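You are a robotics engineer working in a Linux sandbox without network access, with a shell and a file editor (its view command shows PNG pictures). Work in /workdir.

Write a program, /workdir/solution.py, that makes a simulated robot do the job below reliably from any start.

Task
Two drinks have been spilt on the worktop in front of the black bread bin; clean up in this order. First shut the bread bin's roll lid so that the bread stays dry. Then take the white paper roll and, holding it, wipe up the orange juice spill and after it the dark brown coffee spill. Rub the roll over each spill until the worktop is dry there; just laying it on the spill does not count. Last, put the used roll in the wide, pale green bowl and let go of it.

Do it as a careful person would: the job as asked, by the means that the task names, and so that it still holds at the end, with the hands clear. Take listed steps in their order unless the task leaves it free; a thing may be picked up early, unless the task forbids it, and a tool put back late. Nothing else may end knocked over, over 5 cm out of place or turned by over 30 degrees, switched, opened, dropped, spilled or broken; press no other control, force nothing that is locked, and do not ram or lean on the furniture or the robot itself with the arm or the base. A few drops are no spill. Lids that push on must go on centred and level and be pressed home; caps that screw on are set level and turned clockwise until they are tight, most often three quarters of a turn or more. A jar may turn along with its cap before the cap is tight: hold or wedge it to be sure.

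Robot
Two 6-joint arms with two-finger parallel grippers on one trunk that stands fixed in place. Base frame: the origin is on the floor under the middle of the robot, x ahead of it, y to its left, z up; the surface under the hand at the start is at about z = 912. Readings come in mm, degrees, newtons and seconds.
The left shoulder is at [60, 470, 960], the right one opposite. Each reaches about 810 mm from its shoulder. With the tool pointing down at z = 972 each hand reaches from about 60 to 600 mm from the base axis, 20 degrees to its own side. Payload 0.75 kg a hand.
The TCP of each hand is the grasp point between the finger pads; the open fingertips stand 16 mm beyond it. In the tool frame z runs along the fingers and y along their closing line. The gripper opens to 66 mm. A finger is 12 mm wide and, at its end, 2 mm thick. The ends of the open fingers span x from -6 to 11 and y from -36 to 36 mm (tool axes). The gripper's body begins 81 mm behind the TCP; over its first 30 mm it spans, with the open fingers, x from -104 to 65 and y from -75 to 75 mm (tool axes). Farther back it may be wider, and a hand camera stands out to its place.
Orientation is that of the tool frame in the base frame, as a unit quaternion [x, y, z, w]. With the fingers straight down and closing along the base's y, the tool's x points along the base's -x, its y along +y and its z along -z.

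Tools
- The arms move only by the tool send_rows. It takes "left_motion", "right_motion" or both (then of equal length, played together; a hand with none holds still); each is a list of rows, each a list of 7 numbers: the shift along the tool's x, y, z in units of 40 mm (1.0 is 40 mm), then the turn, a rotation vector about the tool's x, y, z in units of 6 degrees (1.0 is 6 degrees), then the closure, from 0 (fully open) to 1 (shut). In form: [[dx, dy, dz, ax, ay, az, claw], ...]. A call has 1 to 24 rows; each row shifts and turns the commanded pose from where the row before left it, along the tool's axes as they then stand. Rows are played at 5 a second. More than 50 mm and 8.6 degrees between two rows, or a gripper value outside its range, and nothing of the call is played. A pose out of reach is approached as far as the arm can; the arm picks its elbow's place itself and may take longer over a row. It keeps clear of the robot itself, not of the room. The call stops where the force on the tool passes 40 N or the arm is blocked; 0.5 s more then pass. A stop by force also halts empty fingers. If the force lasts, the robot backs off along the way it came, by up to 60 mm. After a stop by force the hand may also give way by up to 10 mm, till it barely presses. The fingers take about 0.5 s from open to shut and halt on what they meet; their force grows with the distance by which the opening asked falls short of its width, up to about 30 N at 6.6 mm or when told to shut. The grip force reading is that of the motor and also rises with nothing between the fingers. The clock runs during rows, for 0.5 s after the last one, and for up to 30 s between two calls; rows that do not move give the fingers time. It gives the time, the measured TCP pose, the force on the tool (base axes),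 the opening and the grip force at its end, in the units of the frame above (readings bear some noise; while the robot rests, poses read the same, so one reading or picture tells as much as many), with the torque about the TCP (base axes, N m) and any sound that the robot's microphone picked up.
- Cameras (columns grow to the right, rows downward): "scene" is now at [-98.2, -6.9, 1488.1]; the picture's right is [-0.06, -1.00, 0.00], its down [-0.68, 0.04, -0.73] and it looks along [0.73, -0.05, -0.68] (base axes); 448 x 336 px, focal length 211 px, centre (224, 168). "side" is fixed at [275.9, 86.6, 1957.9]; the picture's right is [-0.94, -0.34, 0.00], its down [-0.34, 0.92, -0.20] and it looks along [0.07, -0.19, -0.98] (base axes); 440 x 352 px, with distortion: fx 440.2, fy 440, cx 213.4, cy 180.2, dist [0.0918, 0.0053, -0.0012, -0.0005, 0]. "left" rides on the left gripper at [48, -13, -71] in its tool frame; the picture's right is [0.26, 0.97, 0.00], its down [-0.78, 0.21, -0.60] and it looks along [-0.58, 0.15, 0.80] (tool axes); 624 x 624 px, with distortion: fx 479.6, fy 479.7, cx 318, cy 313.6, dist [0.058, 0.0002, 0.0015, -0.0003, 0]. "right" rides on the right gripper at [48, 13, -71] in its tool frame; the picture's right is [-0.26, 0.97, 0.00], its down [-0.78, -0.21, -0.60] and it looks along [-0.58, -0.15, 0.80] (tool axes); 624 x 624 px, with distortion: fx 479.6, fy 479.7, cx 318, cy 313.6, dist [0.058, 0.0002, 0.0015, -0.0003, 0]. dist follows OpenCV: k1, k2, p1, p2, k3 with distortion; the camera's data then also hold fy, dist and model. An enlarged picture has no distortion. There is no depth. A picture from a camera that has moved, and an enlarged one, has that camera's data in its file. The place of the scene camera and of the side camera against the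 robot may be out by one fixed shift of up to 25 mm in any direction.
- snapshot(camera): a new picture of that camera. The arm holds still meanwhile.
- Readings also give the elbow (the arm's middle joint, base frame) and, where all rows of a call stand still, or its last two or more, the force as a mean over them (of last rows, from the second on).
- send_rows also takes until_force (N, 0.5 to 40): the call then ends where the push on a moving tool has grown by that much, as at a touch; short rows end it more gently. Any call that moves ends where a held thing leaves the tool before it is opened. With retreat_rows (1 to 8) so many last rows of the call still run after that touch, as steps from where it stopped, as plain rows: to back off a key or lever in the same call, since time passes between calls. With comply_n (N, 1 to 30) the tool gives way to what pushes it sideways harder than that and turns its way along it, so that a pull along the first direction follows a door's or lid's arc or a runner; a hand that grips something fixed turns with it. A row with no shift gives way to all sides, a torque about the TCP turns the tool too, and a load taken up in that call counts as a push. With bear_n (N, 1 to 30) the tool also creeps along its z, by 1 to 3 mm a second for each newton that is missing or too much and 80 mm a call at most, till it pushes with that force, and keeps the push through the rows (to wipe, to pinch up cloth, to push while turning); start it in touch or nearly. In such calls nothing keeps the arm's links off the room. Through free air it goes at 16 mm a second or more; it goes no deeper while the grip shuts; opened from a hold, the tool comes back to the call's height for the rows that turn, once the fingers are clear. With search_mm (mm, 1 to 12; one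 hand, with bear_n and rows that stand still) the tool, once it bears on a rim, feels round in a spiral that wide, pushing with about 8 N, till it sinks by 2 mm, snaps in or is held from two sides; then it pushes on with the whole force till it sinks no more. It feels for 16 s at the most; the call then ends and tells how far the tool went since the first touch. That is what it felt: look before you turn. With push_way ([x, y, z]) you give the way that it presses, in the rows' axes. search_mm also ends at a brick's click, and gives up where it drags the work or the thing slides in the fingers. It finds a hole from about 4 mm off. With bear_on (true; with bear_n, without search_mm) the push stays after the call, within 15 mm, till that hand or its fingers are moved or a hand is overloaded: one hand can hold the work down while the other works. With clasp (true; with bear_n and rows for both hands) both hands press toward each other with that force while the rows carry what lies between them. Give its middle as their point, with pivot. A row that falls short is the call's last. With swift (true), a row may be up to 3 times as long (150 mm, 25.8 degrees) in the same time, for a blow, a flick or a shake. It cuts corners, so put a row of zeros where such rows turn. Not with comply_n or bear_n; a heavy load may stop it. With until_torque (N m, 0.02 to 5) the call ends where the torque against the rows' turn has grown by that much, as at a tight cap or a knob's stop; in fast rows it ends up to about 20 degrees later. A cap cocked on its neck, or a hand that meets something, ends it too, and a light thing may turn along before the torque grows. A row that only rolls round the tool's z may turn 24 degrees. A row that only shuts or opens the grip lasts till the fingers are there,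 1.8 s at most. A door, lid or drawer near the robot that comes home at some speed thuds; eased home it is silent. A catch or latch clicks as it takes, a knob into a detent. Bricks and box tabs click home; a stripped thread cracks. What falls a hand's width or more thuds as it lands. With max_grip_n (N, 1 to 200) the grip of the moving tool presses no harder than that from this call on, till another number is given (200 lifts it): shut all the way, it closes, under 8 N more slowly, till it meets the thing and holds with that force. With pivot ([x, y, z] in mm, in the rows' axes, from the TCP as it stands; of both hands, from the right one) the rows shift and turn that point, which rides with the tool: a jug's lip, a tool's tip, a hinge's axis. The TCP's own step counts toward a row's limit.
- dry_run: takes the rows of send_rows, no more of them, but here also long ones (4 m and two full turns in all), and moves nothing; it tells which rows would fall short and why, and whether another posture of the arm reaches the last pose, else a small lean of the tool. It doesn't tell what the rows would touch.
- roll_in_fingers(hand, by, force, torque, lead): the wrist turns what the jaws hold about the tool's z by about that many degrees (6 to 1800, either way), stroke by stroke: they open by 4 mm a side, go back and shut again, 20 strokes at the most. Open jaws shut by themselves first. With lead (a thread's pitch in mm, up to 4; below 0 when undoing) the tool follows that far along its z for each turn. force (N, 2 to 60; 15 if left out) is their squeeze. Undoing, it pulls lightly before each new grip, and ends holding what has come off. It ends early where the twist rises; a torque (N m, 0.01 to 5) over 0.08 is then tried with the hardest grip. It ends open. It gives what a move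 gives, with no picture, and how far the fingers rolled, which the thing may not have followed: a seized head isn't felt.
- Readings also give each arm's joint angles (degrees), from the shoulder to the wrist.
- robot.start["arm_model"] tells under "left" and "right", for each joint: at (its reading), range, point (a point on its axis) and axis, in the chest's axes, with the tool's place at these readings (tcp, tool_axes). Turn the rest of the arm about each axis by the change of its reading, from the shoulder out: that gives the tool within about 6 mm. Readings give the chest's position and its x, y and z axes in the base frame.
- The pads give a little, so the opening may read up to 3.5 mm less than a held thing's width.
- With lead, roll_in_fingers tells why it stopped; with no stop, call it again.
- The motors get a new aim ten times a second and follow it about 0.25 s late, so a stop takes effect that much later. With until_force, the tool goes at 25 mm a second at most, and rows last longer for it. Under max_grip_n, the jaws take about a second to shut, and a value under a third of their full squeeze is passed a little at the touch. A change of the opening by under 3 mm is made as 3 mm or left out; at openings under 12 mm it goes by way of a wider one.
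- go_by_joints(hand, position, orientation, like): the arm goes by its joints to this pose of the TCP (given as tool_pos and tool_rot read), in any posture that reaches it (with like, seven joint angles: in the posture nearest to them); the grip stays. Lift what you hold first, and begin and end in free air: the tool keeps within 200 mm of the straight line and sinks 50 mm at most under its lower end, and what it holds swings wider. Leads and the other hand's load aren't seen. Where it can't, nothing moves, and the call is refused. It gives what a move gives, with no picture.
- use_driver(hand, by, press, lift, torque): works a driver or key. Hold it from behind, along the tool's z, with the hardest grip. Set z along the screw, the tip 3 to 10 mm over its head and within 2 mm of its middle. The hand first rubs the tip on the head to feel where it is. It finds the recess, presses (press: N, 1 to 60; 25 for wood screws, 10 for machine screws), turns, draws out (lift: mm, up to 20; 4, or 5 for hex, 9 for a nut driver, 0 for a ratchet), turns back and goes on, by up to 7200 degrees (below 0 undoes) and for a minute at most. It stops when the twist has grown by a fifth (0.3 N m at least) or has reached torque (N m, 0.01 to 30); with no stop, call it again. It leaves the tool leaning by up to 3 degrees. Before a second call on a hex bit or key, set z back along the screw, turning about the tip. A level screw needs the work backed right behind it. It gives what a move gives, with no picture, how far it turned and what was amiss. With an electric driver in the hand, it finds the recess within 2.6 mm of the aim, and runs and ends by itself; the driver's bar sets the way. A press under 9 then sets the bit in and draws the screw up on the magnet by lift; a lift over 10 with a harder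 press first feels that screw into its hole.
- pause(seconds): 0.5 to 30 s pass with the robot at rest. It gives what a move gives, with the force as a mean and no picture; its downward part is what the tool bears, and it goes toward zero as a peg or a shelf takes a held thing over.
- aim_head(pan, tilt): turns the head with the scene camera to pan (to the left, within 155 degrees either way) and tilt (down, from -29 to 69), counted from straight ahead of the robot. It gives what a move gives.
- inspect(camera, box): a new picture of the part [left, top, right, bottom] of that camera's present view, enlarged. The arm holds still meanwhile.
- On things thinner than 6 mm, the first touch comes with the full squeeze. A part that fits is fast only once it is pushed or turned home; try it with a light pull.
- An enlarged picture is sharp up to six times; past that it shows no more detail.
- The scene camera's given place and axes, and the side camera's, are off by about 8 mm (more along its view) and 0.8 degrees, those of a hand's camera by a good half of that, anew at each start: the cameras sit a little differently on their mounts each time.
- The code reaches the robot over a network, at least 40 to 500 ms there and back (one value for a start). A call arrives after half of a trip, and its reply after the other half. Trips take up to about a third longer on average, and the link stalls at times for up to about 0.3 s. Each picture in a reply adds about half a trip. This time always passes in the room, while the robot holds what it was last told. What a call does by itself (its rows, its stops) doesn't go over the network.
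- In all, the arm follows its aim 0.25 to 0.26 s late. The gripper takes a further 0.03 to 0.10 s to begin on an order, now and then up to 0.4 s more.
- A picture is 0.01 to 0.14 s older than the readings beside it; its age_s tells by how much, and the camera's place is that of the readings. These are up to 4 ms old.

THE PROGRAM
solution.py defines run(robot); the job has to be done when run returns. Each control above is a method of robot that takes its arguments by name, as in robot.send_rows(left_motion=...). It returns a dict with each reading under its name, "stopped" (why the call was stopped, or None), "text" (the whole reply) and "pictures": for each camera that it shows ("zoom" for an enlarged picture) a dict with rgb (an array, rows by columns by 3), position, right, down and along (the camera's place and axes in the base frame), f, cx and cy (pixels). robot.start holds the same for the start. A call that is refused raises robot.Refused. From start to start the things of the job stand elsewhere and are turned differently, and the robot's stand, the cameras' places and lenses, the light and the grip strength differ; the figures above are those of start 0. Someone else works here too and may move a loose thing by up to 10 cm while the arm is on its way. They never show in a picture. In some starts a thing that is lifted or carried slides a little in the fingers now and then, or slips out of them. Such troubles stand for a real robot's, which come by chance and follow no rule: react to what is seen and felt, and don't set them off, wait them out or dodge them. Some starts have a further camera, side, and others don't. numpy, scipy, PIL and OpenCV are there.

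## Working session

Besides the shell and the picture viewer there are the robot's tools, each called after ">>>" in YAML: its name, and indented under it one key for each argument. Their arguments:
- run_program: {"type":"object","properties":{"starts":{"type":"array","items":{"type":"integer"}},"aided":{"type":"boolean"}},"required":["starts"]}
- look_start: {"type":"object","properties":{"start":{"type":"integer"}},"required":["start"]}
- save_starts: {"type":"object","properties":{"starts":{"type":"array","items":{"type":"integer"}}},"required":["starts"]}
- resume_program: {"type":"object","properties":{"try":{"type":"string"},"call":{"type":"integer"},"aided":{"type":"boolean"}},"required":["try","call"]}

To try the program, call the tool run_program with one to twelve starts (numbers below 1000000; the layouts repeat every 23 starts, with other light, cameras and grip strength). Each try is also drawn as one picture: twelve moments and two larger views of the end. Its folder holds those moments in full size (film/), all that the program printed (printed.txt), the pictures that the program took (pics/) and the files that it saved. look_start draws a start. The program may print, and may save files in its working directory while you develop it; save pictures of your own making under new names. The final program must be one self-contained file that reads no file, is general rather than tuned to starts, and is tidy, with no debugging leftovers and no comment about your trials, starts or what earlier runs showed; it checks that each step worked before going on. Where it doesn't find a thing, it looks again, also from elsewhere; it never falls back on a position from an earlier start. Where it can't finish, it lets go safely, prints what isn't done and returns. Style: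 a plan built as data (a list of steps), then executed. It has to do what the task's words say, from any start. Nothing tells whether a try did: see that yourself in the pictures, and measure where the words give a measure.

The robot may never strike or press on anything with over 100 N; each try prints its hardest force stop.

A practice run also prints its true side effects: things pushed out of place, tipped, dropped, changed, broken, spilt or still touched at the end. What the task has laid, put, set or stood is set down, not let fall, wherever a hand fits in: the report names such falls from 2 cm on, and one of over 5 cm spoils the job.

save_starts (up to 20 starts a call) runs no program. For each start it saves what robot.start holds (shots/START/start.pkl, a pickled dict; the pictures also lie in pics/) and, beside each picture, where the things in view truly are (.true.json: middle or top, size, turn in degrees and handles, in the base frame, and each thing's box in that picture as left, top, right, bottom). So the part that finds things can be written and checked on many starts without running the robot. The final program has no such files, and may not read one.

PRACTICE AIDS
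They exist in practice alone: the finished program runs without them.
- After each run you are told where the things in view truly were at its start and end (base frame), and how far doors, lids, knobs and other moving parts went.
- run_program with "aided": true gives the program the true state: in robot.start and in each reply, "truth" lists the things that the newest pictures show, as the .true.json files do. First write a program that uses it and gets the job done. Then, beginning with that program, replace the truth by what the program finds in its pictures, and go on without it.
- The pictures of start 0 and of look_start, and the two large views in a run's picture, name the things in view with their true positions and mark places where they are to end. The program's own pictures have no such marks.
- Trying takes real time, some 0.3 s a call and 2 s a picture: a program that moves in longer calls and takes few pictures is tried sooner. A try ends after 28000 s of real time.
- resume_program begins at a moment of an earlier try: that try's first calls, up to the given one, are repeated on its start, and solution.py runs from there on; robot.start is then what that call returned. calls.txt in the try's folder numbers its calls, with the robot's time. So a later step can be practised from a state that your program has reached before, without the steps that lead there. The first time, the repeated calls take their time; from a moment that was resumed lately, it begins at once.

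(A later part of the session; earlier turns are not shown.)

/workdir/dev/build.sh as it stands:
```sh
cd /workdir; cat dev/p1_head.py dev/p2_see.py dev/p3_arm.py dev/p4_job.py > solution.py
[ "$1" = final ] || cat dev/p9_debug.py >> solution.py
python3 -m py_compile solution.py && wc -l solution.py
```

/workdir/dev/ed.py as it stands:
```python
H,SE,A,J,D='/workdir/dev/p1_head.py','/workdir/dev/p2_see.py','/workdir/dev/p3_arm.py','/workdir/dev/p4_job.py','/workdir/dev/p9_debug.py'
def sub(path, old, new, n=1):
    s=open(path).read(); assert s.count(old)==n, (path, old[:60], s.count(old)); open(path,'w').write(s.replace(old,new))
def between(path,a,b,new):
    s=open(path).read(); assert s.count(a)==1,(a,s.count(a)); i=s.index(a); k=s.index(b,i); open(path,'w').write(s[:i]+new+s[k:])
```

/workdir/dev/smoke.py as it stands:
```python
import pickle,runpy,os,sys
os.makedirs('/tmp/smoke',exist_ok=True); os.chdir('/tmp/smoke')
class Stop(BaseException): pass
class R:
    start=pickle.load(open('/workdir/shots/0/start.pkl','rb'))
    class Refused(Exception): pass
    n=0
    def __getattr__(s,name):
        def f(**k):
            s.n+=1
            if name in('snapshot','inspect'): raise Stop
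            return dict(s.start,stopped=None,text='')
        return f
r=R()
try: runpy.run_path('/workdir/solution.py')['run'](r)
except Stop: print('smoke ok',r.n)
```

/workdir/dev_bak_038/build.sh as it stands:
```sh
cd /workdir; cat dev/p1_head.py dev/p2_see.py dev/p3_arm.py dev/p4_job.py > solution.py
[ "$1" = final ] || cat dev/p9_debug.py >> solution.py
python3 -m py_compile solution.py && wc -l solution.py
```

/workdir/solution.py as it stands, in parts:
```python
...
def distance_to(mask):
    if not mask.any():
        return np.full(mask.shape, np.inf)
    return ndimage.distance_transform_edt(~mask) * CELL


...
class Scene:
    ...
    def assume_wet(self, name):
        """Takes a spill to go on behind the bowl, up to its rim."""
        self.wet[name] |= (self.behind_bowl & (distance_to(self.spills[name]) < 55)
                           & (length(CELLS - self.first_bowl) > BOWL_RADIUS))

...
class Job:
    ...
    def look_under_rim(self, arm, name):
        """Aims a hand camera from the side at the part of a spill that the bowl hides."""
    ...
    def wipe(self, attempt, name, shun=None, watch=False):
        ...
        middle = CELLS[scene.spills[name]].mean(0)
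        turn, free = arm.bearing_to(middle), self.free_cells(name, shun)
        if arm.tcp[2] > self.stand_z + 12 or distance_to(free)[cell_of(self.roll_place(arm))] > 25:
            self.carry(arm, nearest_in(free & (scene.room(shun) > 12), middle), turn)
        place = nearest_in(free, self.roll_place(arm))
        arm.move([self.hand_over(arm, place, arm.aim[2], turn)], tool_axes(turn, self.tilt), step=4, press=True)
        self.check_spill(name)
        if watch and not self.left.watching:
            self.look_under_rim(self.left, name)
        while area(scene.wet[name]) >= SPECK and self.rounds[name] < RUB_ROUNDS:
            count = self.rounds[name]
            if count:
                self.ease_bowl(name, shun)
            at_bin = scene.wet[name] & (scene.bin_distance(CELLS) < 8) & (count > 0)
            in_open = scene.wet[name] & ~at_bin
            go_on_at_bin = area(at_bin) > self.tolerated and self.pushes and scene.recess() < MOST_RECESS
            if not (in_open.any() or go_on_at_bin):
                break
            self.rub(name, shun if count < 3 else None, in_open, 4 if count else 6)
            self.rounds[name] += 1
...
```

View /workdir/dev/m2.png

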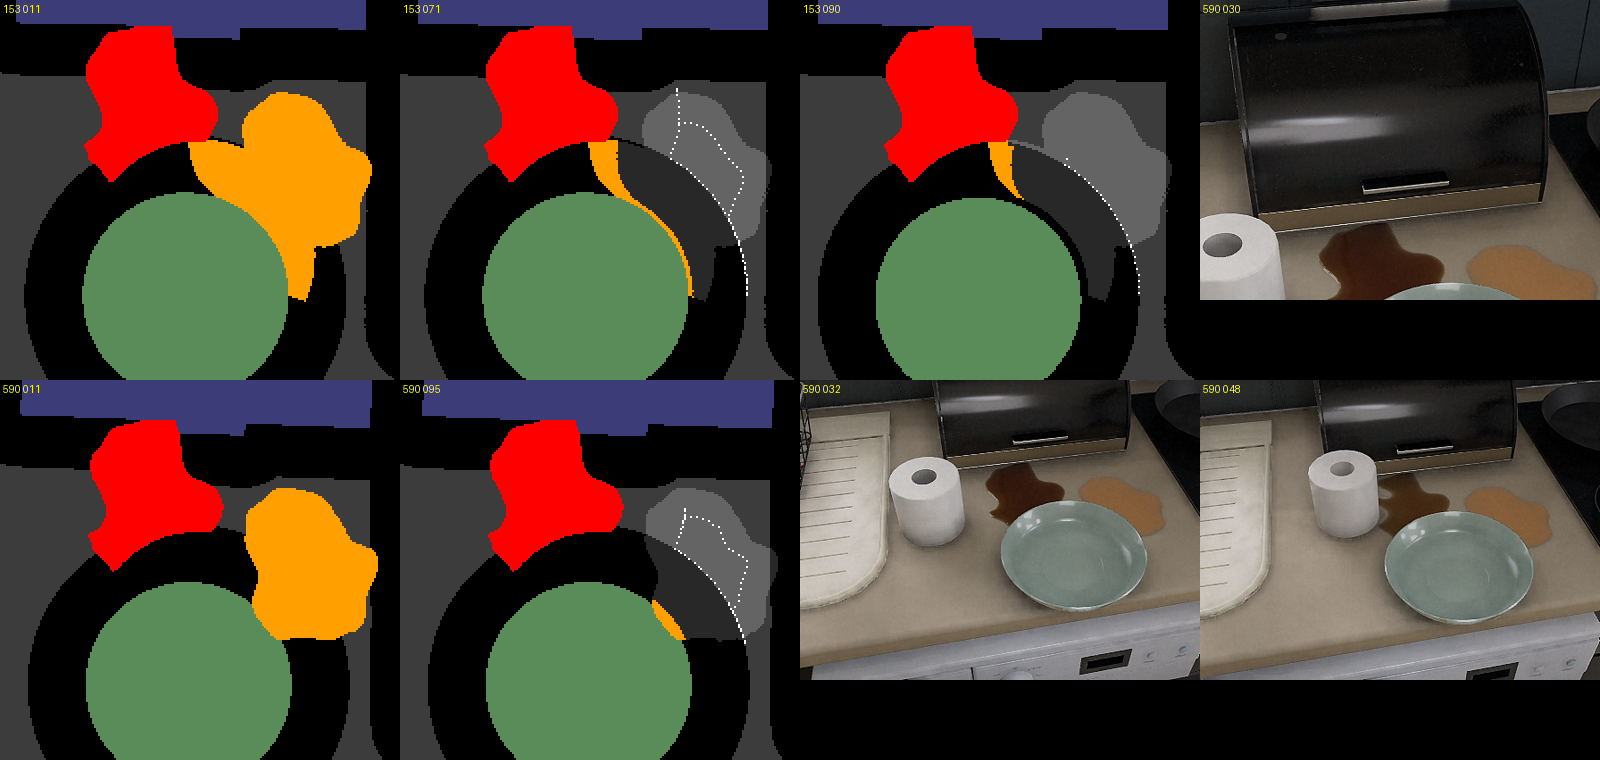

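```bash
cd /workdir/dev && cat > e44.py <<'E'
from ed import *
sub(J,'''        """Takes a spill to go on behind the bowl, up to its rim."""
        self.wet[name] |= (self.behind_bowl & (distance_to(self.spills[name]) < 55)
''','''        """Takes a spill to go on behind the bowl, up to its rim but not up to another spill."""
        others = np.any([cells for other, cells in self.wet.items() if other != name], axis=0)
        self.wet[name] |= (self.behind_bowl & (distance_to(self.spills[name]) < 55) & (distance_to(others) > 45)
''')
sub(J,'''            self.look_under_rim(self.left, name)
        while''','''            self.look_under_rim(self.left, name)
        if not self.rounds[name]:       # what the standing roll has soaked up is rubbed as well
            scene.wet[name] |= scene.spills[name]
        while''')
E
python3 e44.py; cd .. && bash dev/build.sh final && python3 dev/smoke.py && diff solution_039.py solution.py; python3 -m pyflakes solution.py 2>&1 | head
```

```text
1217 solution.py
smoke ok 4
40c40
< SPECK, DROP, DROPS = 16.0, 40.0, 250.0                  # wet areas
---
> SPECK, DROP, SMEAR, DROPS = 16.0, 40.0, 150.0, 250.0    # wet areas
144a145
>         self.dazzled = np.mean(smooth.min(-1) > 248) > 0.2
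364c365,366
<     The bar is brighter by at least step than what lies this far to either side of it.
---
>     The bar is brighter by at least step than what lies this far to either side of it, and by far
>     more than their mean. To a dazzled camera, the glare on the lid is as bright as the bar.
365a368
>     step, mean_step = (-0.3, 0.55) if view.dazzled else (step, 1.2)
374c377
<         ridge = np.minimum(bar - (below + above) / 2 - 1.2, bar - np.maximum(below, above) - step)
---
>         ridge = np.minimum(bar - (below + above) / 2 - mean_step, bar - np.maximum(below, above) - step)
622,623c625
<         middle = self.axle() + self.lid_point(35, HANDLE_RADIUS)
<         view = self.zoom(middle - 40 * UP, 230)
---
>         view = self.zoom(self.axle() + self.lid_point(35, HANDLE_RADIUS) - 40 * UP, 230)
625c627,633
<         along = at_height(self.along_bin(), 0)
---
>         angle, aside = self.fit_handle(view)
>         self.front = self.front + aside * self.along_bin()
>         return angle
> 
>     def fit_handle(self, view):
>         """The handle's angle over the axle in a picture, and how far left of the map's it is."""
>         middle, along = self.axle() + self.lid_point(35, HANDLE_RADIUS), at_height(self.along_bin(), 0)
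630,632c638,644
<         aside = (sight * (arc[best] @ sight) - arc[best]) @ along
<         self.front = self.front + aside * along[:2]
<         return angles[best]
---
>         return angles[best], (sight * (arc[best] @ sight) - arc[best]) @ along
> 
>     def lid_has_risen(self, view):
>         try:
>             return self.fit_handle(view)[0] > HANDLE_SHUT + HANDLE_PLAY / 2
>         except Trouble:
>             return False
683a696,697
>         if view.dazzled:
>             raise Trouble("the hand camera is dazzled")
690,691c704,706
<         """Takes a spill to go on behind the bowl, up to its rim."""
<         self.wet[name] |= (self.behind_bowl & (distance_to(self.spills[name]) < 55)
---
>         """Takes a spill to go on behind the bowl, up to its rim but not up to another spill."""
>         others = np.any([cells for other, cells in self.wet.items() if other != name], axis=0)
>         self.wet[name] |= (self.behind_bowl & (distance_to(self.spills[name]) < 55) & (distance_to(others) > 45)
747a763
>         self.tolerated = 0.0            # the wet area that is not worth brushing the bin for
853a870,882
>     def sight_core(self, arm, guess, span):
>         """Where a hand's camera sees the roll's core. If it is dazzled, the head camera stands in."""
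>         scene, view = self.scene, arm.view()
>         try:
>             return fit_core(view, guess, span)
>         except Trouble:
>             if not view.dazzled:
>                 raise
>         place = guess[:2] - self.offset
>         view = scene.zoom(at_height((place + scene.bowl) / 2, WORKTOP + 40), 280)
>         place, _ = fit_roll(view, worktop_colour(view, scene.bowl), place, scene.base_at(place))
>         return at_height(place + self.offset, guess[2])
> 
864c893
<         core = fit_core(arm.view(), core, 36)
---
>         core = self.sight_core(arm, core, 36)
868c897
<             before, core = core, fit_core(arm.view(), at_height(core, top), 30)
---
>             before, core = core, self.sight_core(arm, at_height(core, top), 30)
994a1024,1026
>         scene.find_bin_again(view)
>         if scene.lid_has_risen(view):
>             self.tolerated = SMEAR
997d1028
<         scene.find_bin_again(view)
1049c1080
<         later, self.pushes = self.pushes[1:], ()
---
>         later, self.pushes, self.tolerated = self.pushes[1:], (), max(self.tolerated, DROP)
1083a1115,1116
>         if not self.rounds[name]:       # what the standing roll has soaked up is rubbed as well
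>             scene.wet[name] |= scene.spills[name]
1089,1090c1122,1123
<             in_open, enough = scene.wet[name] & ~at_bin, 0 if self.pushes == BIN_PUSHES else DROP
<             go_on_at_bin = area(at_bin) > enough and self.pushes and scene.recess() < MOST_RECESS
---
>             in_open = scene.wet[name] & ~at_bin
>             go_on_at_bin = area(at_bin) > self.tolerated and self.pushes and scene.recess() < MOST_RECESS
python3.13: No module named pyflakes
```

>>> run_program:
  starts: [158,159,160,161,162,163,164,165,166,167,168,169]

```text
start 158: the program ran to its end; ended at 393 s after 155 calls; force stops 0; side effects: none; picture: runs/046_start158/film.png
truly, at the start (base frame, mm): bread bin roll middle [772.0, -175.0, 1076.0], turned to 48.0 degrees (shut 0.0, open 68.0); toilet roll middle [455.0, 27.0, 962.0], turned 175.0 degrees; pasta bowl4 top [340.0, -170.0, 919.0], turned 0.0 degrees; checked tea towel middle [368.0, 390.0, 982.0], its own corners [[377.0, 264.0, 931.0], [393.0, 476.0, 920.0], [349.0, 515.0, 969.0], [361.0, 284.0, 941.0]], 25% lying open; pasta bowl middle [340.0, -170.0, 935.0], turned 0.0 degrees; food tub middle [485.0, 463.0, 978.0], turned 0.0 degrees; food tub middle [485.0, 465.0, 961.0], turned 0.0 degrees; glass middle [538.0, 303.0, 978.0], turned 0.0 degrees; dish rack middle [577.0, 395.0, 976.0], turned 0.0 degrees; mixing bowl middle [650.0, 467.0, 983.0], turned 0.0 degrees; dish brush middle [677.0, 645.0, 1030.0], turned 1.0 degrees; washing machine program dial middle [241.0, -66.0, 776.0], turned to -0.0 degrees (shut 0.0, open 315.0); bowl middle [650.0, 322.0, 964.0], turned 0.0 degrees
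truly, at the end (base frame, mm): bread bin roll middle [678.0, -170.0, 1037.0], turned to -0.0 degrees (shut 0.0, open 68.0); toilet roll middle [326.0, -152.0, 969.0], turned 149.0 degrees; pasta bowl4 top [328.0, -154.0, 919.0], turned 1.0 degrees; checked tea towel middle [368.0, 390.0, 982.0], its own corners [[377.0, 264.0, 931.0], [393.0, 476.0, 920.0], [349.0, 515.0, 969.0], [361.0, 284.0, 941.0]], 25% lying open; food tub middle [485.0, 463.0, 978.0], turned 0.0 degrees; food tub middle [485.0, 465.0, 961.0], turned 0.0 degrees; glass middle [538.0, 303.0, 978.0], turned 0.0 degrees; dish rack middle [577.0, 395.0, 976.0], turned 0.0 degrees; mixing bowl middle [650.0, 467.0, 983.0], turned 0.0 degrees; oven function knob middle [268.0, -550.0, 788.0], turned to 0.0 degrees (shut 0.0, open 270.0); pasta bowl middle [328.0, -154.0, 935.0], turned 1.0 degrees; large frying pan middle [592.0, -530.0, 954.0], turned 154.0 degrees; dish brush middle [677.0, 645.0, 1030.0], turned 1.0 degrees; bowl middle [650.0, 322.0, 964.0], turned 0.0 degrees
truly, parts that move: bread bin roll turns from 0 (shut) to 68 (open) degrees: 48 at the start, -0 to 48 on the way, -0 at the end; washing machine program dial turns from 0 (shut) to 315 (open) degrees: -0 at the start, -0 to -0 on the way, -0 at the end; oven function knob turns from 0 (shut) to 270 (open) degrees: 0 at the start, 0 to 0 on the way, 0 at the end; washing machine start button slides from 0 (shut) to 2 (open) mm: -0 at the start, -0 to -0 on the way, -0 at the end; oven temperature knob turns from 0 (shut) to 260 (open) degrees: 0 at the start, 0 to 0 on the way, 0 at the end; washing machine power button slides from 0 (shut) to 2 (open) mm: -0 at the start, -0 to -0 on the way, -0 at the end; left wall socket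 switch turns from -7 (shut) to 7 (open) degrees: 7 at the start, 7 to 7 on the way, 7 at the end; right wall socket switch turns from -7 (shut) to 7 (open) degrees: 7 at the start, 7 to 7 on the way, 7 at the end
Done.

start 159: the program ran to its end; ended at 447 s after 179 calls; force stops 0; side effects: none; picture: runs/046_start159/film.png
truly, at the start (base frame, mm): bread bin roll middle [822.0, -175.0, 1076.0], turned to 48.0 degrees (shut 0.0, open 68.0); toilet roll middle [389.0, 54.0, 962.0], turned 167.0 degrees; pasta bowl4 top [390.0, -170.0, 919.0], turned 0.0 degrees; checked tea towel middle [418.0, 390.0, 982.0], its own corners [[427.0, 264.0, 931.0], [443.0, 476.0, 920.0], [399.0, 515.0, 969.0], [411.0, 284.0, 941.0]], 25% lying open; pasta bowl middle [390.0, -170.0, 935.0], turned 0.0 degrees; food tub middle [535.0, 463.0, 978.0], turned 0.0 degrees; food tub middle [535.0, 465.0, 961.0], turned 0.0 degrees; glass middle [588.0, 303.0, 978.0], turned 0.0 degrees; washing machine power button middle [299.0, -289.0, 776.0], slid to -0.0 (shut 0.0, open 2.0); dish rack middle [627.0, 395.0, 976.0], turned 0.0 degrees; washing machine start button middle [299.0, -344.0, 776.0], slid to -0.0 (shut 0.0, open 2.0); washing machine program dial middle [291.0, -66.0, 776.0], turned to -0.0 degrees (shut 0.0, open 315.0); mixing bowl middle [700.0, 467.0, 983.0], turned 0.0 degrees
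truly, at the end (base frame, mm): bread bin roll middle [727.0, -170.0, 1037.0], turned to -0.0 degrees (shut 0.0, open 68.0); toilet roll middle [378.0, -152.0, 969.0], turned 140.0 degrees; pasta bowl4 top [380.0, -153.0, 919.0], turned 1.0 degrees; checked tea towel middle [418.0, 390.0, 982.0], its own corners [[427.0, 264.0, 931.0], [443.0, 476.0, 920.0], [399.0, 515.0, 969.0], [411.0, 284.0, 941.0]], 25% lying open; food tub middle [535.0, 463.0, 978.0], turned 0.0 degrees; food tub middle [535.0, 465.0, 961.0], turned 0.0 degrees; glass middle [588.0, 303.0, 978.0], turned 0.0 degrees; oven function knob middle [318.0, -550.0, 788.0], turned to 0.0 degrees (shut 0.0, open 270.0); pasta bowl middle [380.0, -153.0, 935.0], turned 1.0 degrees; dish rack middle [627.0, 395.0, 976.0], turned 0.0 degrees; mixing bowl middle [700.0, 467.0, 983.0], turned 0.0 degrees
truly, parts that move: bread bin roll turns from 0 (shut) to 68 (open) degrees: 48 at the start, -0 to 48 on the way, -0 at the end; washing machine power button slides from 0 (shut) to 2 (open) mm: -0 at the start, -0 to -0 on the way, -0 at the end; washing machine start button slides from 0 (shut) to 2 (open) mm: -0 at the start, -0 to -0 on the way, -0 at the end; washing machine program dial turns from 0 (shut) to 315 (open) degrees: -0 at the start, -0 to -0 on the way, -0 at the end; oven function knob turns from 0 (shut) to 270 (open) degrees: 0 at the start, 0 to 0 on the way, 0 at the end; oven temperature knob turns from 0 (shut) to 260 (open) degrees: 0 at the start, 0 to 0 on the way, 0 at the end; left wall socket switch turns from -7 (shut) to 7 (open) degrees: 7 at the start, 7 to 7 on the way, 7 at the end; right wall socket switch turns from -7 (shut) to 7 (open) degrees: 7 at the start,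 7 to 7 on the way, 7 at the end
Done.

start 160: the program ran to its end; ended at 485 s after 179 calls; force stops 0; side effects: none; picture: runs/046_start160/film.png
truly, at the start (base frame, mm): bread bin roll middle [772.0, -175.0, 1076.0], turned to 48.0 degrees (shut 0.0, open 68.0); toilet roll middle [384.0, 41.0, 962.0], turned -29.0 degrees; pasta bowl4 top [348.0, -163.0, 919.0], turned 93.0 degrees; checked tea towel middle [368.0, 390.0, 982.0], its own corners [[377.0, 264.0, 931.0], [393.0, 476.0, 920.0], [349.0, 515.0, 969.0], [361.0, 284.0, 941.0]], 25% lying open; pasta bowl middle [348.0, -163.0, 935.0], turned 93.0 degrees; food tub middle [485.0, 463.0, 978.0], turned 0.0 degrees; food tub middle [485.0, 465.0, 961.0], turned 0.0 degrees; glass middle [538.0, 303.0, 978.0], turned 0.0 degrees; dish rack middle [577.0, 395.0, 976.0], turned 0.0 degrees; mixing bowl middle [650.0, 467.0, 983.0], turned 0.0 degrees; washing machine power button middle [249.0, -289.0, 776.0], slid to -0.0 (shut 0.0, open 2.0); dish brush middle [677.0, 645.0, 1030.0], turned 1.0 degrees; washing machine start button middle [249.0, -344.0, 776.0], slid to -0.0 (shut 0.0, open 2.0); bowl middle [650.0, 322.0, 964.0], turned 0.0 degrees; washing machine program dial middle [241.0, -66.0, 776.0], turned to -0.0 degrees (shut 0.0, open 315.0)
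truly, at the end (base frame, mm): bread bin roll middle [678.0, -170.0, 1037.0], turned to -0.0 degrees (shut 0.0, open 68.0); toilet roll middle [328.0, -148.0, 969.0], turned -59.0 degrees; pasta bowl4 top [331.0, -152.0, 919.0], turned 90.0 degrees; checked tea towel middle [368.0, 390.0, 982.0], its own corners [[377.0, 264.0, 931.0], [393.0, 476.0, 920.0], [349.0, 515.0, 969.0], [361.0, 284.0, 941.0]], 25% lying open; food tub middle [485.0, 463.0, 978.0], turned 0.0 degrees; food tub middle [485.0, 465.0, 961.0], turned 0.0 degrees; glass middle [538.0, 303.0, 978.0], turned 0.0 degrees; dish rack middle [577.0, 395.0, 976.0], turned 0.0 degrees; mixing bowl middle [650.0, 467.0, 983.0], turned 0.0 degrees; oven function knob middle [268.0, -550.0, 788.0], turned to 0.0 degrees (shut 0.0, open 270.0); pasta bowl middle [331.0, -152.0, 935.0], turned 90.0 degrees; dish brush middle [677.0, 645.0, 1030.0], turned 1.0 degrees; large frying pan middle [592.0, -530.0, 954.0], turned 154.0 degrees; bowl middle [650.0, 322.0, 964.0], turned 0.0 degrees
truly, parts that move: bread bin roll turns from 0 (shut) to 68 (open) degrees: 48 at the start, -0 to 48 on the way, -0 at the end; washing machine power button slides from 0 (shut) to 2 (open) mm: -0 at the start, -0 to -0 on the way, -0 at the end; washing machine start button slides from 0 (shut) to 2 (open) mm: -0 at the start, -0 to -0 on the way, -0 at the end; washing machine program dial turns from 0 (shut) to 315 (open) degrees: -0 at the start, -0 to -0 on the way, -0 at the end; oven function knob turns from 0 (shut) to 270 (open) degrees: 0 at the start, 0 to 0 on the way, 0 at the end; oven temperature knob turns from 0 (shut) to 260 (open) degrees: 0 at the start, 0 to 0 on the way, 0 at the end; right wall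 socket switch turns from -7 (shut) to 7 (open) degrees: 7 at the start, 7 to 7 on the way, 7 at the end; left wall socket switch turns from -7 (shut) to 7 (open) degrees: 7 at the start, 7 to 7 on the way, 7 at the end
Done.

start 161: the program ran to its end; ended at 399 s after 158 calls; force stops 1, the hardest at 40 N; side effects: none; picture: runs/046_start161/film.png
truly, at the start (base frame, mm): bread bin roll middle [772.0, -175.0, 1076.0], turned to 48.0 degrees (shut 0.0, open 68.0); toilet roll middle [354.0, 58.0, 962.0], turned -164.0 degrees; pasta bowl4 top [340.0, -170.0, 919.0], turned 0.0 degrees; checked tea towel middle [368.0, 390.0, 982.0], its own corners [[377.0, 264.0, 931.0], [393.0, 476.0, 920.0], [349.0, 515.0, 969.0], [361.0, 284.0, 941.0]], 25% lying open; pasta bowl middle [340.0, -170.0, 935.0], turned 0.0 degrees; food tub middle [485.0, 463.0, 978.0], turned 0.0 degrees; food tub middle [485.0, 465.0, 961.0], turned 0.0 degrees; glass middle [538.0, 303.0, 978.0], turned 0.0 degrees; dish rack middle [577.0, 395.0, 976.0], turned 0.0 degrees; mixing bowl middle [650.0, 467.0, 983.0], turned 0.0 degrees; dish brush middle [677.0, 645.0, 1030.0], turned 1.0 degrees; washing machine power button middle [249.0, -289.0, 776.0], slid to -0.0 (shut 0.0, open 2.0); bowl middle [650.0, 322.0, 964.0], turned 0.0 degrees; washing machine program dial middle [241.0, -66.0, 776.0], turned to -0.0 degrees (shut 0.0, open 315.0); washing machine start button middle [249.0, -344.0, 776.0], slid to -0.0 (shut 0.0, open 2.0)
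truly, at the end (base frame, mm): bread bin roll middle [678.0, -169.0, 1037.0], turned to -0.0 degrees (shut 0.0, open 68.0); toilet roll middle [322.0, -147.0, 969.0], turned 176.0 degrees; pasta bowl4 top [326.0, -150.0, 919.0], turned 3.0 degrees; checked tea towel middle [368.0, 390.0, 982.0], its own corners [[377.0, 264.0, 931.0], [393.0, 476.0, 920.0], [349.0, 515.0, 969.0], [361.0, 284.0, 941.0]], 25% lying open; food tub middle [485.0, 463.0, 978.0], turned 0.0 degrees; food tub middle [485.0, 465.0, 961.0], turned 0.0 degrees; glass middle [538.0, 303.0, 978.0], turned 0.0 degrees; dish rack middle [577.0, 395.0, 976.0], turned 0.0 degrees; mixing bowl middle [650.0, 467.0, 983.0], turned 0.0 degrees; oven function knob middle [268.0, -550.0, 788.0], turned to 0.0 degrees (shut 0.0, open 270.0); pasta bowl middle [326.0, -150.0, 935.0], turned 3.0 degrees; dish brush middle [677.0, 645.0, 1030.0], turned 1.0 degrees; large frying pan middle [592.0, -530.0, 954.0], turned 154.0 degrees; bowl middle [650.0, 322.0, 964.0], turned 0.0 degrees
truly, parts that move: bread bin roll turns from 0 (shut) to 68 (open) degrees: 48 at the start, -0 to 48 on the way, -0 at the end; washing machine power button slides from 0 (shut) to 2 (open) mm: -0 at the start, -0 to -0 on the way, -0 at the end; washing machine program dial turns from 0 (shut) to 315 (open) degrees: -0 at the start, -0 to -0 on the way, -0 at the end; washing machine start button slides from 0 (shut) to 2 (open) mm: -0 at the start, -0 to -0 on the way, -0 at the end; oven function knob turns from 0 (shut) to 270 (open) degrees: 0 at the start, 0 to 0 on the way, 0 at the end; oven temperature knob turns from 0 (shut) to 260 (open) degrees: 0 at the start, 0 to 0 on the way, 0 at the end; left wall socket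 switch turns from -7 (shut) to 7 (open) degrees: 7 at the start, 7 to 7 on the way, 7 at the end; right wall socket switch turns from -7 (shut) to 7 (open) degrees: 7 at the start, 7 to 7 on the way, 7 at the end
wipe up the coffee: stopped: stopped in row 12 (right hand): the force on the tool passed its limit at 40 N (the readings are from after the stop); the commanded pose is now the measured one
Done.

start 162: the program ran to its end; ended at 382 s after 163 calls; force stops 0; side effects: none; picture: runs/046_start162/film.png
truly, at the start (base frame, mm): bread bin roll middle [822.0, -175.0, 1076.0], turned to 48.0 degrees (shut 0.0, open 68.0); toilet roll middle [410.0, 20.0, 962.0], turned -6.0 degrees; pasta bowl4 top [390.0, -170.0, 919.0], turned 0.0 degrees; checked tea towel middle [418.0, 390.0, 982.0], its own corners [[427.0, 264.0, 931.0], [443.0, 476.0, 920.0], [399.0, 515.0, 969.0], [411.0, 284.0, 941.0]], 25% lying open; pasta bowl middle [390.0, -170.0, 935.0], turned 0.0 degrees; food tub middle [535.0, 463.0, 978.0], turned 0.0 degrees; food tub middle [535.0, 465.0, 961.0], turned 0.0 degrees; glass middle [588.0, 303.0, 978.0], turned 0.0 degrees; dish rack middle [627.0, 395.0, 976.0], turned 0.0 degrees; washing machine power button middle [299.0, -289.0, 776.0], slid to -0.0 (shut 0.0, open 2.0); washing machine program dial middle [291.0, -66.0, 776.0], turned to -0.0 degrees (shut 0.0, open 315.0); washing machine start button middle [299.0, -344.0, 776.0], slid to -0.0 (shut 0.0, open 2.0); mixing bowl middle [700.0, 467.0, 983.0], turned 0.0 degrees
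truly, at the end (base frame, mm): bread bin roll middle [729.0, -170.0, 1037.0], turned to -0.0 degrees (shut 0.0, open 68.0); toilet roll middle [372.0, -147.0, 969.0], turned -10.0 degrees; pasta bowl4 top [374.0, -151.0, 919.0], turned -2.0 degrees; checked tea towel middle [418.0, 390.0, 982.0], its own corners [[427.0, 264.0, 931.0], [443.0, 476.0, 920.0], [399.0, 515.0, 969.0], [411.0, 284.0, 941.0]], 25% lying open; food tub middle [535.0, 463.0, 978.0], turned 0.0 degrees; food tub middle [535.0, 465.0, 961.0], turned 0.0 degrees; glass middle [588.0, 303.0, 978.0], turned 0.0 degrees; oven function knob middle [318.0, -550.0, 788.0], turned to 0.0 degrees (shut 0.0, open 270.0); pasta bowl middle [374.0, -151.0, 935.0], turned -2.0 degrees; dish rack middle [627.0, 395.0, 976.0], turned 0.0 degrees; mixing bowl middle [700.0, 467.0, 983.0], turned 0.0 degrees
truly, parts that move: bread bin roll turns from 0 (shut) to 68 (open) degrees: 48 at the start, -0 to 48 on the way, -0 at the end; washing machine power button slides from 0 (shut) to 2 (open) mm: -0 at the start, -0 to -0 on the way, -0 at the end; washing machine program dial turns from 0 (shut) to 315 (open) degrees: -0 at the start, -0 to -0 on the way, -0 at the end; washing machine start button slides from 0 (shut) to 2 (open) mm: -0 at the start, -0 to -0 on the way, -0 at the end; oven function knob turns from 0 (shut) to 270 (open) degrees: 0 at the start, 0 to 0 on the way, 0 at the end; oven temperature knob turns from 0 (shut) to 260 (open) degrees: 0 at the start, 0 to 0 on the way, 0 at the end; left wall socket switch turns from -7 (shut) to 7 (open) degrees: 7 at the start, 7 to 7 on the way, 7 at the end; right wall socket switch turns from -7 (shut) to 7 (open) degrees: 7 at the start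, 7 to 7 on the way, 7 at the end
take the paper roll: the roll's core is not where it was
Done.

start 163: the program ran to its end; ended at 414 s after 160 calls; force stops 0; side effects: none; picture: runs/046_start163/film.png
truly, at the start (base frame, mm): bread bin roll middle [822.0, -175.0, 1076.0], turned to 48.0 degrees (shut 0.0, open 68.0); toilet roll middle [366.0, 52.0, 962.0], turned 174.0 degrees; pasta bowl4 top [397.0, -162.0, 919.0], turned 83.0 degrees; checked tea towel middle [418.0, 390.0, 982.0], its own corners [[427.0, 264.0, 931.0], [443.0, 476.0, 920.0], [399.0, 515.0, 969.0], [411.0, 284.0, 941.0]], 25% lying open; pasta bowl middle [397.0, -162.0, 935.0], turned 83.0 degrees; food tub middle [535.0, 463.0, 978.0], turned 0.0 degrees; food tub middle [535.0, 465.0, 961.0], turned 0.0 degrees; glass middle [588.0, 303.0, 978.0], turned 0.0 degrees; dish rack middle [627.0, 395.0, 976.0], turned 0.0 degrees; washing machine power button middle [299.0, -289.0, 776.0], slid to -0.0 (shut 0.0, open 2.0); washing machine program dial middle [291.0, -66.0, 776.0], turned to -0.0 degrees (shut 0.0, open 315.0); washing machine start button middle [299.0, -344.0, 776.0], slid to -0.0 (shut 0.0, open 2.0); mixing bowl middle [700.0, 467.0, 983.0], turned 0.0 degrees
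truly, at the end (base frame, mm): bread bin roll middle [724.0, -172.0, 1037.0], turned to -0.0 degrees (shut 0.0, open 68.0); toilet roll middle [385.0, -150.0, 969.0], turned 147.0 degrees; pasta bowl4 top [389.0, -149.0, 919.0], turned 83.0 degrees; checked tea towel middle [418.0, 390.0, 982.0], its own corners [[427.0, 264.0, 931.0], [443.0, 476.0, 920.0], [399.0, 515.0, 969.0], [411.0, 284.0, 941.0]], 25% lying open; food tub middle [535.0, 463.0, 978.0], turned 0.0 degrees; food tub middle [535.0, 465.0, 961.0], turned 0.0 degrees; glass middle [588.0, 303.0, 978.0], turned 0.0 degrees; oven function knob middle [318.0, -550.0, 788.0], turned to 0.0 degrees (shut 0.0, open 270.0); pasta bowl middle [389.0, -149.0, 935.0], turned 83.0 degrees; dish rack middle [627.0, 395.0, 976.0], turned 0.0 degrees; mixing bowl middle [700.0, 467.0, 983.0], turned 0.0 degrees
truly, parts that move: bread bin roll turns from 0 (shut) to 68 (open) degrees: 48 at the start, -0 to 48.8 on the way, -0 at the end; washing machine power button slides from 0 (shut) to 2 (open) mm: -0 at the start, -0 to -0 on the way, -0 at the end; washing machine program dial turns from 0 (shut) to 315 (open) degrees: -0 at the start, -0 to -0 on the way, -0 at the end; washing machine start button slides from 0 (shut) to 2 (open) mm: -0 at the start, -0 to -0 on the way, -0 at the end; oven function knob turns from 0 (shut) to 270 (open) degrees: 0 at the start, 0 to 0 on the way, 0 at the end; oven temperature knob turns from 0 (shut) to 260 (open) degrees: 0 at the start, 0 to 0 on the way, 0 at the end; left wall socket switch turns from -7 (shut) to 7 (open) degrees: 7 at the start, 7 to 7 on the way, 7 at the end; right wall socket switch turns from -7 (shut) to 7 (open) degrees: 7 at the start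, 7 to 7 on the way, 7 at the end
Done.

start 164: the program ran to its end; ended at 508 s after 208 calls; force stops 3, the hardest at 40 N; side effects: none; picture: runs/046_start164/film.png
truly, at the start (base frame, mm): bread bin roll middle [822.0, -175.0, 1076.0], turned to 48.0 degrees (shut 0.0, open 68.0); toilet roll middle [482.0, 41.0, 962.0], turned 45.0 degrees; pasta bowl4 top [390.0, -170.0, 919.0], turned 0.0 degrees; checked tea towel middle [418.0, 390.0, 982.0], its own corners [[427.0, 264.0, 931.0], [443.0, 476.0, 920.0], [399.0, 515.0, 969.0], [411.0, 284.0, 941.0]], 25% lying open; pasta bowl middle [390.0, -170.0, 935.0], turned 0.0 degrees; food tub middle [535.0, 463.0, 978.0], turned 0.0 degrees; food tub middle [535.0, 465.0, 961.0], turned 0.0 degrees; glass middle [588.0, 303.0, 978.0], turned 0.0 degrees; washing machine power button middle [299.0, -289.0, 776.0], slid to -0.0 (shut 0.0, open 2.0); dish rack middle [627.0, 395.0, 976.0], turned 0.0 degrees; washing machine start button middle [299.0, -344.0, 776.0], slid to -0.0 (shut 0.0, open 2.0); washing machine program dial middle [291.0, -66.0, 776.0], turned to -0.0 degrees (shut 0.0, open 315.0); mixing bowl middle [700.0, 467.0, 983.0], turned 0.0 degrees
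truly, at the end (base frame, mm): bread bin roll middle [728.0, -170.0, 1037.0], turned to -0.0 degrees (shut 0.0, open 68.0); toilet roll middle [368.0, -158.0, 972.0], turned 9.0 degrees; pasta bowl4 top [379.0, -157.0, 919.0], turned 1.0 degrees; checked tea towel middle [418.0, 390.0, 982.0], its own corners [[427.0, 264.0, 931.0], [443.0, 476.0, 920.0], [399.0, 515.0, 969.0], [411.0, 284.0, 941.0]], 25% lying open; food tub middle [535.0, 463.0, 978.0], turned 0.0 degrees; food tub middle [535.0, 465.0, 961.0], turned 0.0 degrees; glass middle [588.0, 303.0, 978.0], turned 0.0 degrees; oven function knob middle [318.0, -550.0, 788.0], turned to 0.0 degrees (shut 0.0, open 270.0); pasta bowl middle [379.0, -157.0, 935.0], turned 1.0 degrees; dish rack middle [627.0, 395.0, 976.0], turned 0.0 degrees; mixing bowl middle [700.0, 467.0, 983.0], turned 0.0 degrees
truly, parts that move: bread bin roll turns from 0 (shut) to 68 (open) degrees: 48 at the start, -0 to 48 on the way, -0 at the end; washing machine power button slides from 0 (shut) to 2 (open) mm: -0 at the start, -0 to -0 on the way, -0 at the end; washing machine start button slides from 0 (shut) to 2 (open) mm: -0 at the start, -0 to -0 on the way, -0 at the end; washing machine program dial turns from 0 (shut) to 315 (open) degrees: -0 at the start, -0 to -0 on the way, -0 at the end; oven function knob turns from 0 (shut) to 270 (open) degrees: 0 at the start, 0 to 0 on the way, 0 at the end; oven temperature knob turns from 0 (shut) to 260 (open) degrees: 0 at the start, 0 to 0 on the way, 0 at the end; left wall socket switch turns from -7 (shut) to 7 (open) degrees: 7 at the start, 7 to 7 on the way, 7 at the end; right wall socket switch turns from -7 (shut) to 7 (open) degrees: 7 at the start, 7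 to 7 on the way, 7 at the end
wipe up the juice: stopped: stopped in row 3 (right hand): the force on the tool passed its limit at 40 N (the readings are from after the stop); the commanded pose is now the measured one
wipe up the juice: the roll slipped out
wipe up the coffee: stopped: stopped in row 13 (right hand): the force on the tool passed its limit at 40 N (the readings are from after the stop); the commanded pose is now the measured one
wipe up the coffee: stopped: stopped in row 10 (right hand): the force on the tool passed its limit at 40 N (the readings are from after the stop); the commanded pose is now the measured one
Done.

start 165: the program ran to its end; ended at 469 s after 219 calls; force stops 0; side effects: none; picture: runs/046_start165/film.png
truly, at the start (base frame, mm): bread bin roll middle [772.0, -225.0, 1076.0], turned to 48.0 degrees (shut 0.0, open 68.0); toilet roll middle [394.0, -9.0, 962.0], turned 149.0 degrees; pasta bowl4 top [340.0, -220.0, 919.0], turned 0.0 degrees; checked tea towel middle [368.0, 340.0, 982.0], its own corners [[377.0, 214.0, 931.0], [393.0, 426.0, 920.0], [349.0, 465.0, 969.0], [361.0, 234.0, 941.0]], 25% lying open; pasta bowl middle [340.0, -220.0, 935.0], turned 0.0 degrees; food tub middle [485.0, 413.0, 978.0], turned 0.0 degrees; food tub middle [485.0, 415.0, 961.0], turned 0.0 degrees; glass middle [538.0, 253.0, 978.0], turned 0.0 degrees; dish rack middle [577.0, 345.0, 976.0], turned 0.0 degrees; dish brush middle [677.0, 595.0, 1030.0], turned 1.0 degrees; mixing bowl middle [650.0, 417.0, 983.0], turned 0.0 degrees; washing machine start button middle [249.0, -394.0, 776.0], slid to -0.0 (shut 0.0, open 2.0); bottle brush middle [720.0, 553.0, 1032.0], turned 0.0 degrees
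truly, at the end (base frame, mm): bread bin roll middle [679.0, -220.0, 1037.0], turned to -0.0 degrees (shut 0.0, open 68.0); toilet roll middle [325.0, -201.0, 969.0], turned 106.0 degrees; pasta bowl4 top [330.0, -205.0, 919.0], turned 2.0 degrees; checked tea towel middle [368.0, 340.0, 982.0], its own corners [[377.0, 214.0, 931.0], [393.0, 426.0, 920.0], [349.0, 465.0, 969.0], [361.0, 234.0, 941.0]], 25% lying open; food tub middle [485.0, 413.0, 978.0], turned 0.0 degrees; food tub middle [485.0, 415.0, 961.0], turned 0.0 degrees; pasta bowl middle [330.0, -205.0, 935.0], turned 2.0 degrees; glass middle [538.0, 253.0, 978.0], turned 0.0 degrees; dish rack middle [577.0, 345.0, 976.0], turned 0.0 degrees; dish brush middle [677.0, 595.0, 1030.0], turned 1.0 degrees; mixing bowl middle [650.0, 417.0, 983.0], turned 0.0 degrees; oven function knob middle [268.0, -600.0, 788.0], turned to 0.0 degrees (shut 0.0, open 270.0); large frying pan middle [592.0, -580.0, 954.0], turned 154.0 degrees; bottle brush middle [720.0, 553.0, 1032.0], turned 0.0 degrees
truly, parts that move: bread bin roll turns from 0 (shut) to 68 (open) degrees: 48 at the start, -0 to 48 on the way, -0 at the end; washing machine start button slides from 0 (shut) to 2 (open) mm: -0 at the start, -0 to -0 on the way, -0 at the end; oven function knob turns from 0 (shut) to 270 (open) degrees: 0 at the start, 0 to 0 on the way, 0 at the end; washing machine power button slides from 0 (shut) to 2 (open) mm: -0 at the start, -0 to -0 on the way, -0 at the end; oven temperature knob turns from 0 (shut) to 260 (open) degrees: 0 at the start, 0 to 0 on the way, 0 at the end; left wall socket switch turns from -7 (shut) to 7 (open) degrees: 7 at the start, 7 to 7 on the way, 7 at the end; right wall socket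 switch turns from -7 (shut) to 7 (open) degrees: 7 at the start, 7 to 7 on the way, 7 at the end; washing machine soap drawer slides from 0 (shut) to 200 (open) mm: 0 at the start, 0 to 0 on the way, 0 at the end
take the paper roll: the roll's core is not where it was
wipe up the juice: the roll had turned in the fingers
wipe up the coffee: the roll had turned in the fingers
Done.

start 166: the program ran to its end; ended at 396 s after 152 calls; force stops 0; side effects: none; picture: runs/046_start166/film.png
truly, at the start (base frame, mm): bread bin roll middle [772.0, -175.0, 1076.0], turned to 48.0 degrees (shut 0.0, open 68.0); toilet roll middle [324.0, -1.0, 962.0], turned 87.0 degrees; pasta bowl4 top [340.0, -170.0, 919.0], turned 0.0 degrees; checked tea towel middle [368.0, 390.0, 982.0], its own corners [[377.0, 264.0, 931.0], [393.0, 476.0, 920.0], [349.0, 515.0, 969.0], [361.0, 284.0, 941.0]], 25% lying open; food tub middle [485.0, 463.0, 978.0], turned 0.0 degrees; pasta bowl middle [340.0, -170.0, 935.0], turned 0.0 degrees; food tub middle [485.0, 465.0, 961.0], turned 0.0 degrees; glass middle [538.0, 303.0, 978.0], turned 0.0 degrees; dish rack middle [577.0, 395.0, 976.0], turned 0.0 degrees; mixing bowl middle [650.0, 467.0, 983.0], turned 0.0 degrees; dish brush middle [677.0, 645.0, 1030.0], turned 1.0 degrees; bowl middle [650.0, 322.0, 964.0], turned 0.0 degrees
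truly, at the end (base frame, mm): bread bin roll middle [678.0, -171.0, 1037.0], turned to -0.0 degrees (shut 0.0, open 68.0); toilet roll middle [327.0, -157.0, 969.0], turned 38.0 degrees; pasta bowl4 top [331.0, -158.0, 919.0], turned 2.0 degrees; checked tea towel middle [368.0, 390.0, 982.0], its own corners [[377.0, 264.0, 931.0], [393.0, 476.0, 920.0], [349.0, 515.0, 969.0], [361.0, 284.0, 941.0]], 25% lying open; food tub middle [485.0, 463.0, 978.0], turned 0.0 degrees; food tub middle [485.0, 465.0, 961.0], turned 0.0 degrees; glass middle [538.0, 303.0, 978.0], turned 0.0 degrees; dish rack middle [577.0, 395.0, 976.0], turned 0.0 degrees; mixing bowl middle [650.0, 467.0, 983.0], turned 0.0 degrees; pasta bowl middle [331.0, -158.0, 935.0], turned 2.0 degrees; oven function knob middle [268.0, -550.0, 788.0], turned to 0.0 degrees (shut 0.0, open 270.0); dish brush middle [677.0, 645.0, 1030.0], turned 1.0 degrees; large frying pan middle [592.0, -530.0, 954.0], turned 154.0 degrees; bowl middle [650.0, 322.0, 964.0], turned 0.0 degrees
truly, parts that move: bread bin roll turns from 0 (shut) to 68 (open) degrees: 48 at the start, -0 to 48 on the way, -0 at the end; oven function knob turns from 0 (shut) to 270 (open) degrees: 0 at the start, 0 to 0 on the way, 0 at the end; washing machine start button slides from 0 (shut) to 2 (open) mm: -0 at the start, -0 to -0 on the way, -0 at the end; oven temperature knob turns from 0 (shut) to 260 (open) degrees: 0 at the start, 0 to 0 on the way, 0 at the end; washing machine power button slides from 0 (shut) to 2 (open) mm: -0 at the start, -0 to -0 on the way, -0 at the end; left wall socket switch turns from -7 (shut) to 7 (open) degrees: 7 at the start, 7 to 7 on the way, 7 at the end; right wall socket switch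 turns from -7 (shut) to 7 (open) degrees: 7 at the start, 7 to 7 on the way, 7 at the end; washing machine program dial turns from 0 (shut) to 315 (open) degrees: -0 at the start, -0 to -0 on the way, -0 at the end
Done.

start 167: the program ran to its end; ended at 472 s after 173 calls; force stops 0; side effects: none; picture: runs/046_start167/film.png
truly, at the start (base frame, mm): bread bin roll middle [772.0, -175.0, 1076.0], turned to 48.0 degrees (shut 0.0, open 68.0); toilet roll middle [353.0, 33.0, 962.0], turned 31.0 degrees; pasta bowl4 top [340.0, -170.0, 919.0], turned 0.0 degrees; checked tea towel middle [368.0, 390.0, 982.0], its own corners [[377.0, 264.0, 931.0], [393.0, 476.0, 920.0], [349.0, 515.0, 969.0], [361.0, 284.0, 941.0]], 25% lying open; pasta bowl middle [340.0, -170.0, 935.0], turned 0.0 degrees; food tub middle [485.0, 463.0, 978.0], turned 0.0 degrees; food tub middle [485.0, 465.0, 961.0], turned 0.0 degrees; glass middle [538.0, 303.0, 978.0], turned 0.0 degrees; dish rack middle [577.0, 395.0, 976.0], turned 0.0 degrees; mixing bowl middle [650.0, 467.0, 983.0], turned 0.0 degrees; dish brush middle [677.0, 645.0, 1030.0], turned 1.0 degrees; washing machine program dial middle [241.0, -66.0, 776.0], turned to -0.0 degrees (shut 0.0, open 315.0); bowl middle [650.0, 322.0, 964.0], turned 0.0 degrees; washing machine start button middle [249.0, -344.0, 776.0], slid to -0.0 (shut 0.0, open 2.0)
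truly, at the end (base frame, mm): bread bin roll middle [678.0, -170.0, 1037.0], turned to -0.0 degrees (shut 0.0, open 68.0); toilet roll middle [327.0, -151.0, 969.0], turned -9.0 degrees; pasta bowl4 top [328.0, -155.0, 919.0], turned -1.0 degrees; checked tea towel middle [368.0, 390.0, 982.0], its own corners [[377.0, 264.0, 931.0], [393.0, 476.0, 920.0], [349.0, 515.0, 969.0], [361.0, 284.0, 941.0]], 25% lying open; food tub middle [485.0, 463.0, 978.0], turned 0.0 degrees; food tub middle [485.0, 465.0, 961.0], turned 0.0 degrees; glass middle [538.0, 303.0, 978.0], turned 0.0 degrees; dish rack middle [577.0, 395.0, 976.0], turned 0.0 degrees; mixing bowl middle [650.0, 467.0, 983.0], turned 0.0 degrees; oven function knob middle [268.0, -550.0, 788.0], turned to 0.0 degrees (shut 0.0, open 270.0); pasta bowl middle [328.0, -155.0, 935.0], turned -1.0 degrees; dish brush middle [677.0, 645.0, 1030.0], turned 1.0 degrees; large frying pan middle [592.0, -530.0, 954.0], turned 154.0 degrees; bowl middle [650.0, 322.0, 964.0], turned 0.0 degrees
truly, parts that move: bread bin roll turns from 0 (shut) to 68 (open) degrees: 48 at the start, -0 to 48 on the way, -0 at the end; washing machine program dial turns from 0 (shut) to 315 (open) degrees: -0 at the start, -0 to -0 on the way, -0 at the end; washing machine start button slides from 0 (shut) to 2 (open) mm: -0 at the start, -0 to -0 on the way, -0 at the end; oven function knob turns from 0 (shut) to 270 (open) degrees: 0 at the start, 0 to 0 on the way, 0 at the end; oven temperature knob turns from 0 (shut) to 260 (open) degrees: 0 at the start, 0 to 0 on the way, 0 at the end; washing machine power button slides from 0 (shut) to 2 (open) mm: -0 at the start, -0 to -0 on the way, -0 at the end; left wall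 socket switch turns from -7 (shut) to 7 (open) degrees: 7 at the start, 7 to 7 on the way, 7 at the end; right wall socket switch turns from -7 (shut) to 7 (open) degrees: 7 at the start, 7 to 7 on the way, 7 at the end
Done.

start 168: the program ran to its end; ended at 142 s after 102 calls; force stops 0; side effects: toilet roll4 was laid on the spill, not wiped over it; picture: runs/046_start168/film.png
truly, at the start (base frame, mm): bread bin roll middle [772.0, -225.0, 1076.0], turned to 48.0 degrees (shut 0.0, open 68.0); toilet roll middle [428.0, 3.0, 964.0], turned 87.0 degrees; pasta bowl4 top [340.0, -220.0, 919.0], turned 0.0 degrees; checked tea towel middle [368.0, 340.0, 982.0], its own corners [[377.0, 214.0, 931.0], [393.0, 426.0, 920.0], [349.0, 465.0, 969.0], [361.0, 234.0, 941.0]], 25% lying open; pasta bowl middle [340.0, -220.0, 935.0], turned 0.0 degrees; food tub middle [485.0, 413.0, 978.0], turned 0.0 degrees; food tub middle [485.0, 415.0, 961.0], turned 0.0 degrees; glass middle [538.0, 253.0, 978.0], turned 0.0 degrees; dish rack middle [577.0, 345.0, 976.0], turned 0.0 degrees; dish brush middle [677.0, 595.0, 1030.0], turned 1.0 degrees; mixing bowl middle [650.0, 417.0, 983.0], turned 0.0 degrees; washing machine program dial middle [241.0, -116.0, 776.0], turned to -0.0 degrees (shut 0.0, open 315.0); washing machine power button middle [249.0, -339.0, 776.0], slid to -0.0 (shut 0.0, open 2.0); bottle brush middle [720.0, 553.0, 1032.0], turned 0.0 degrees
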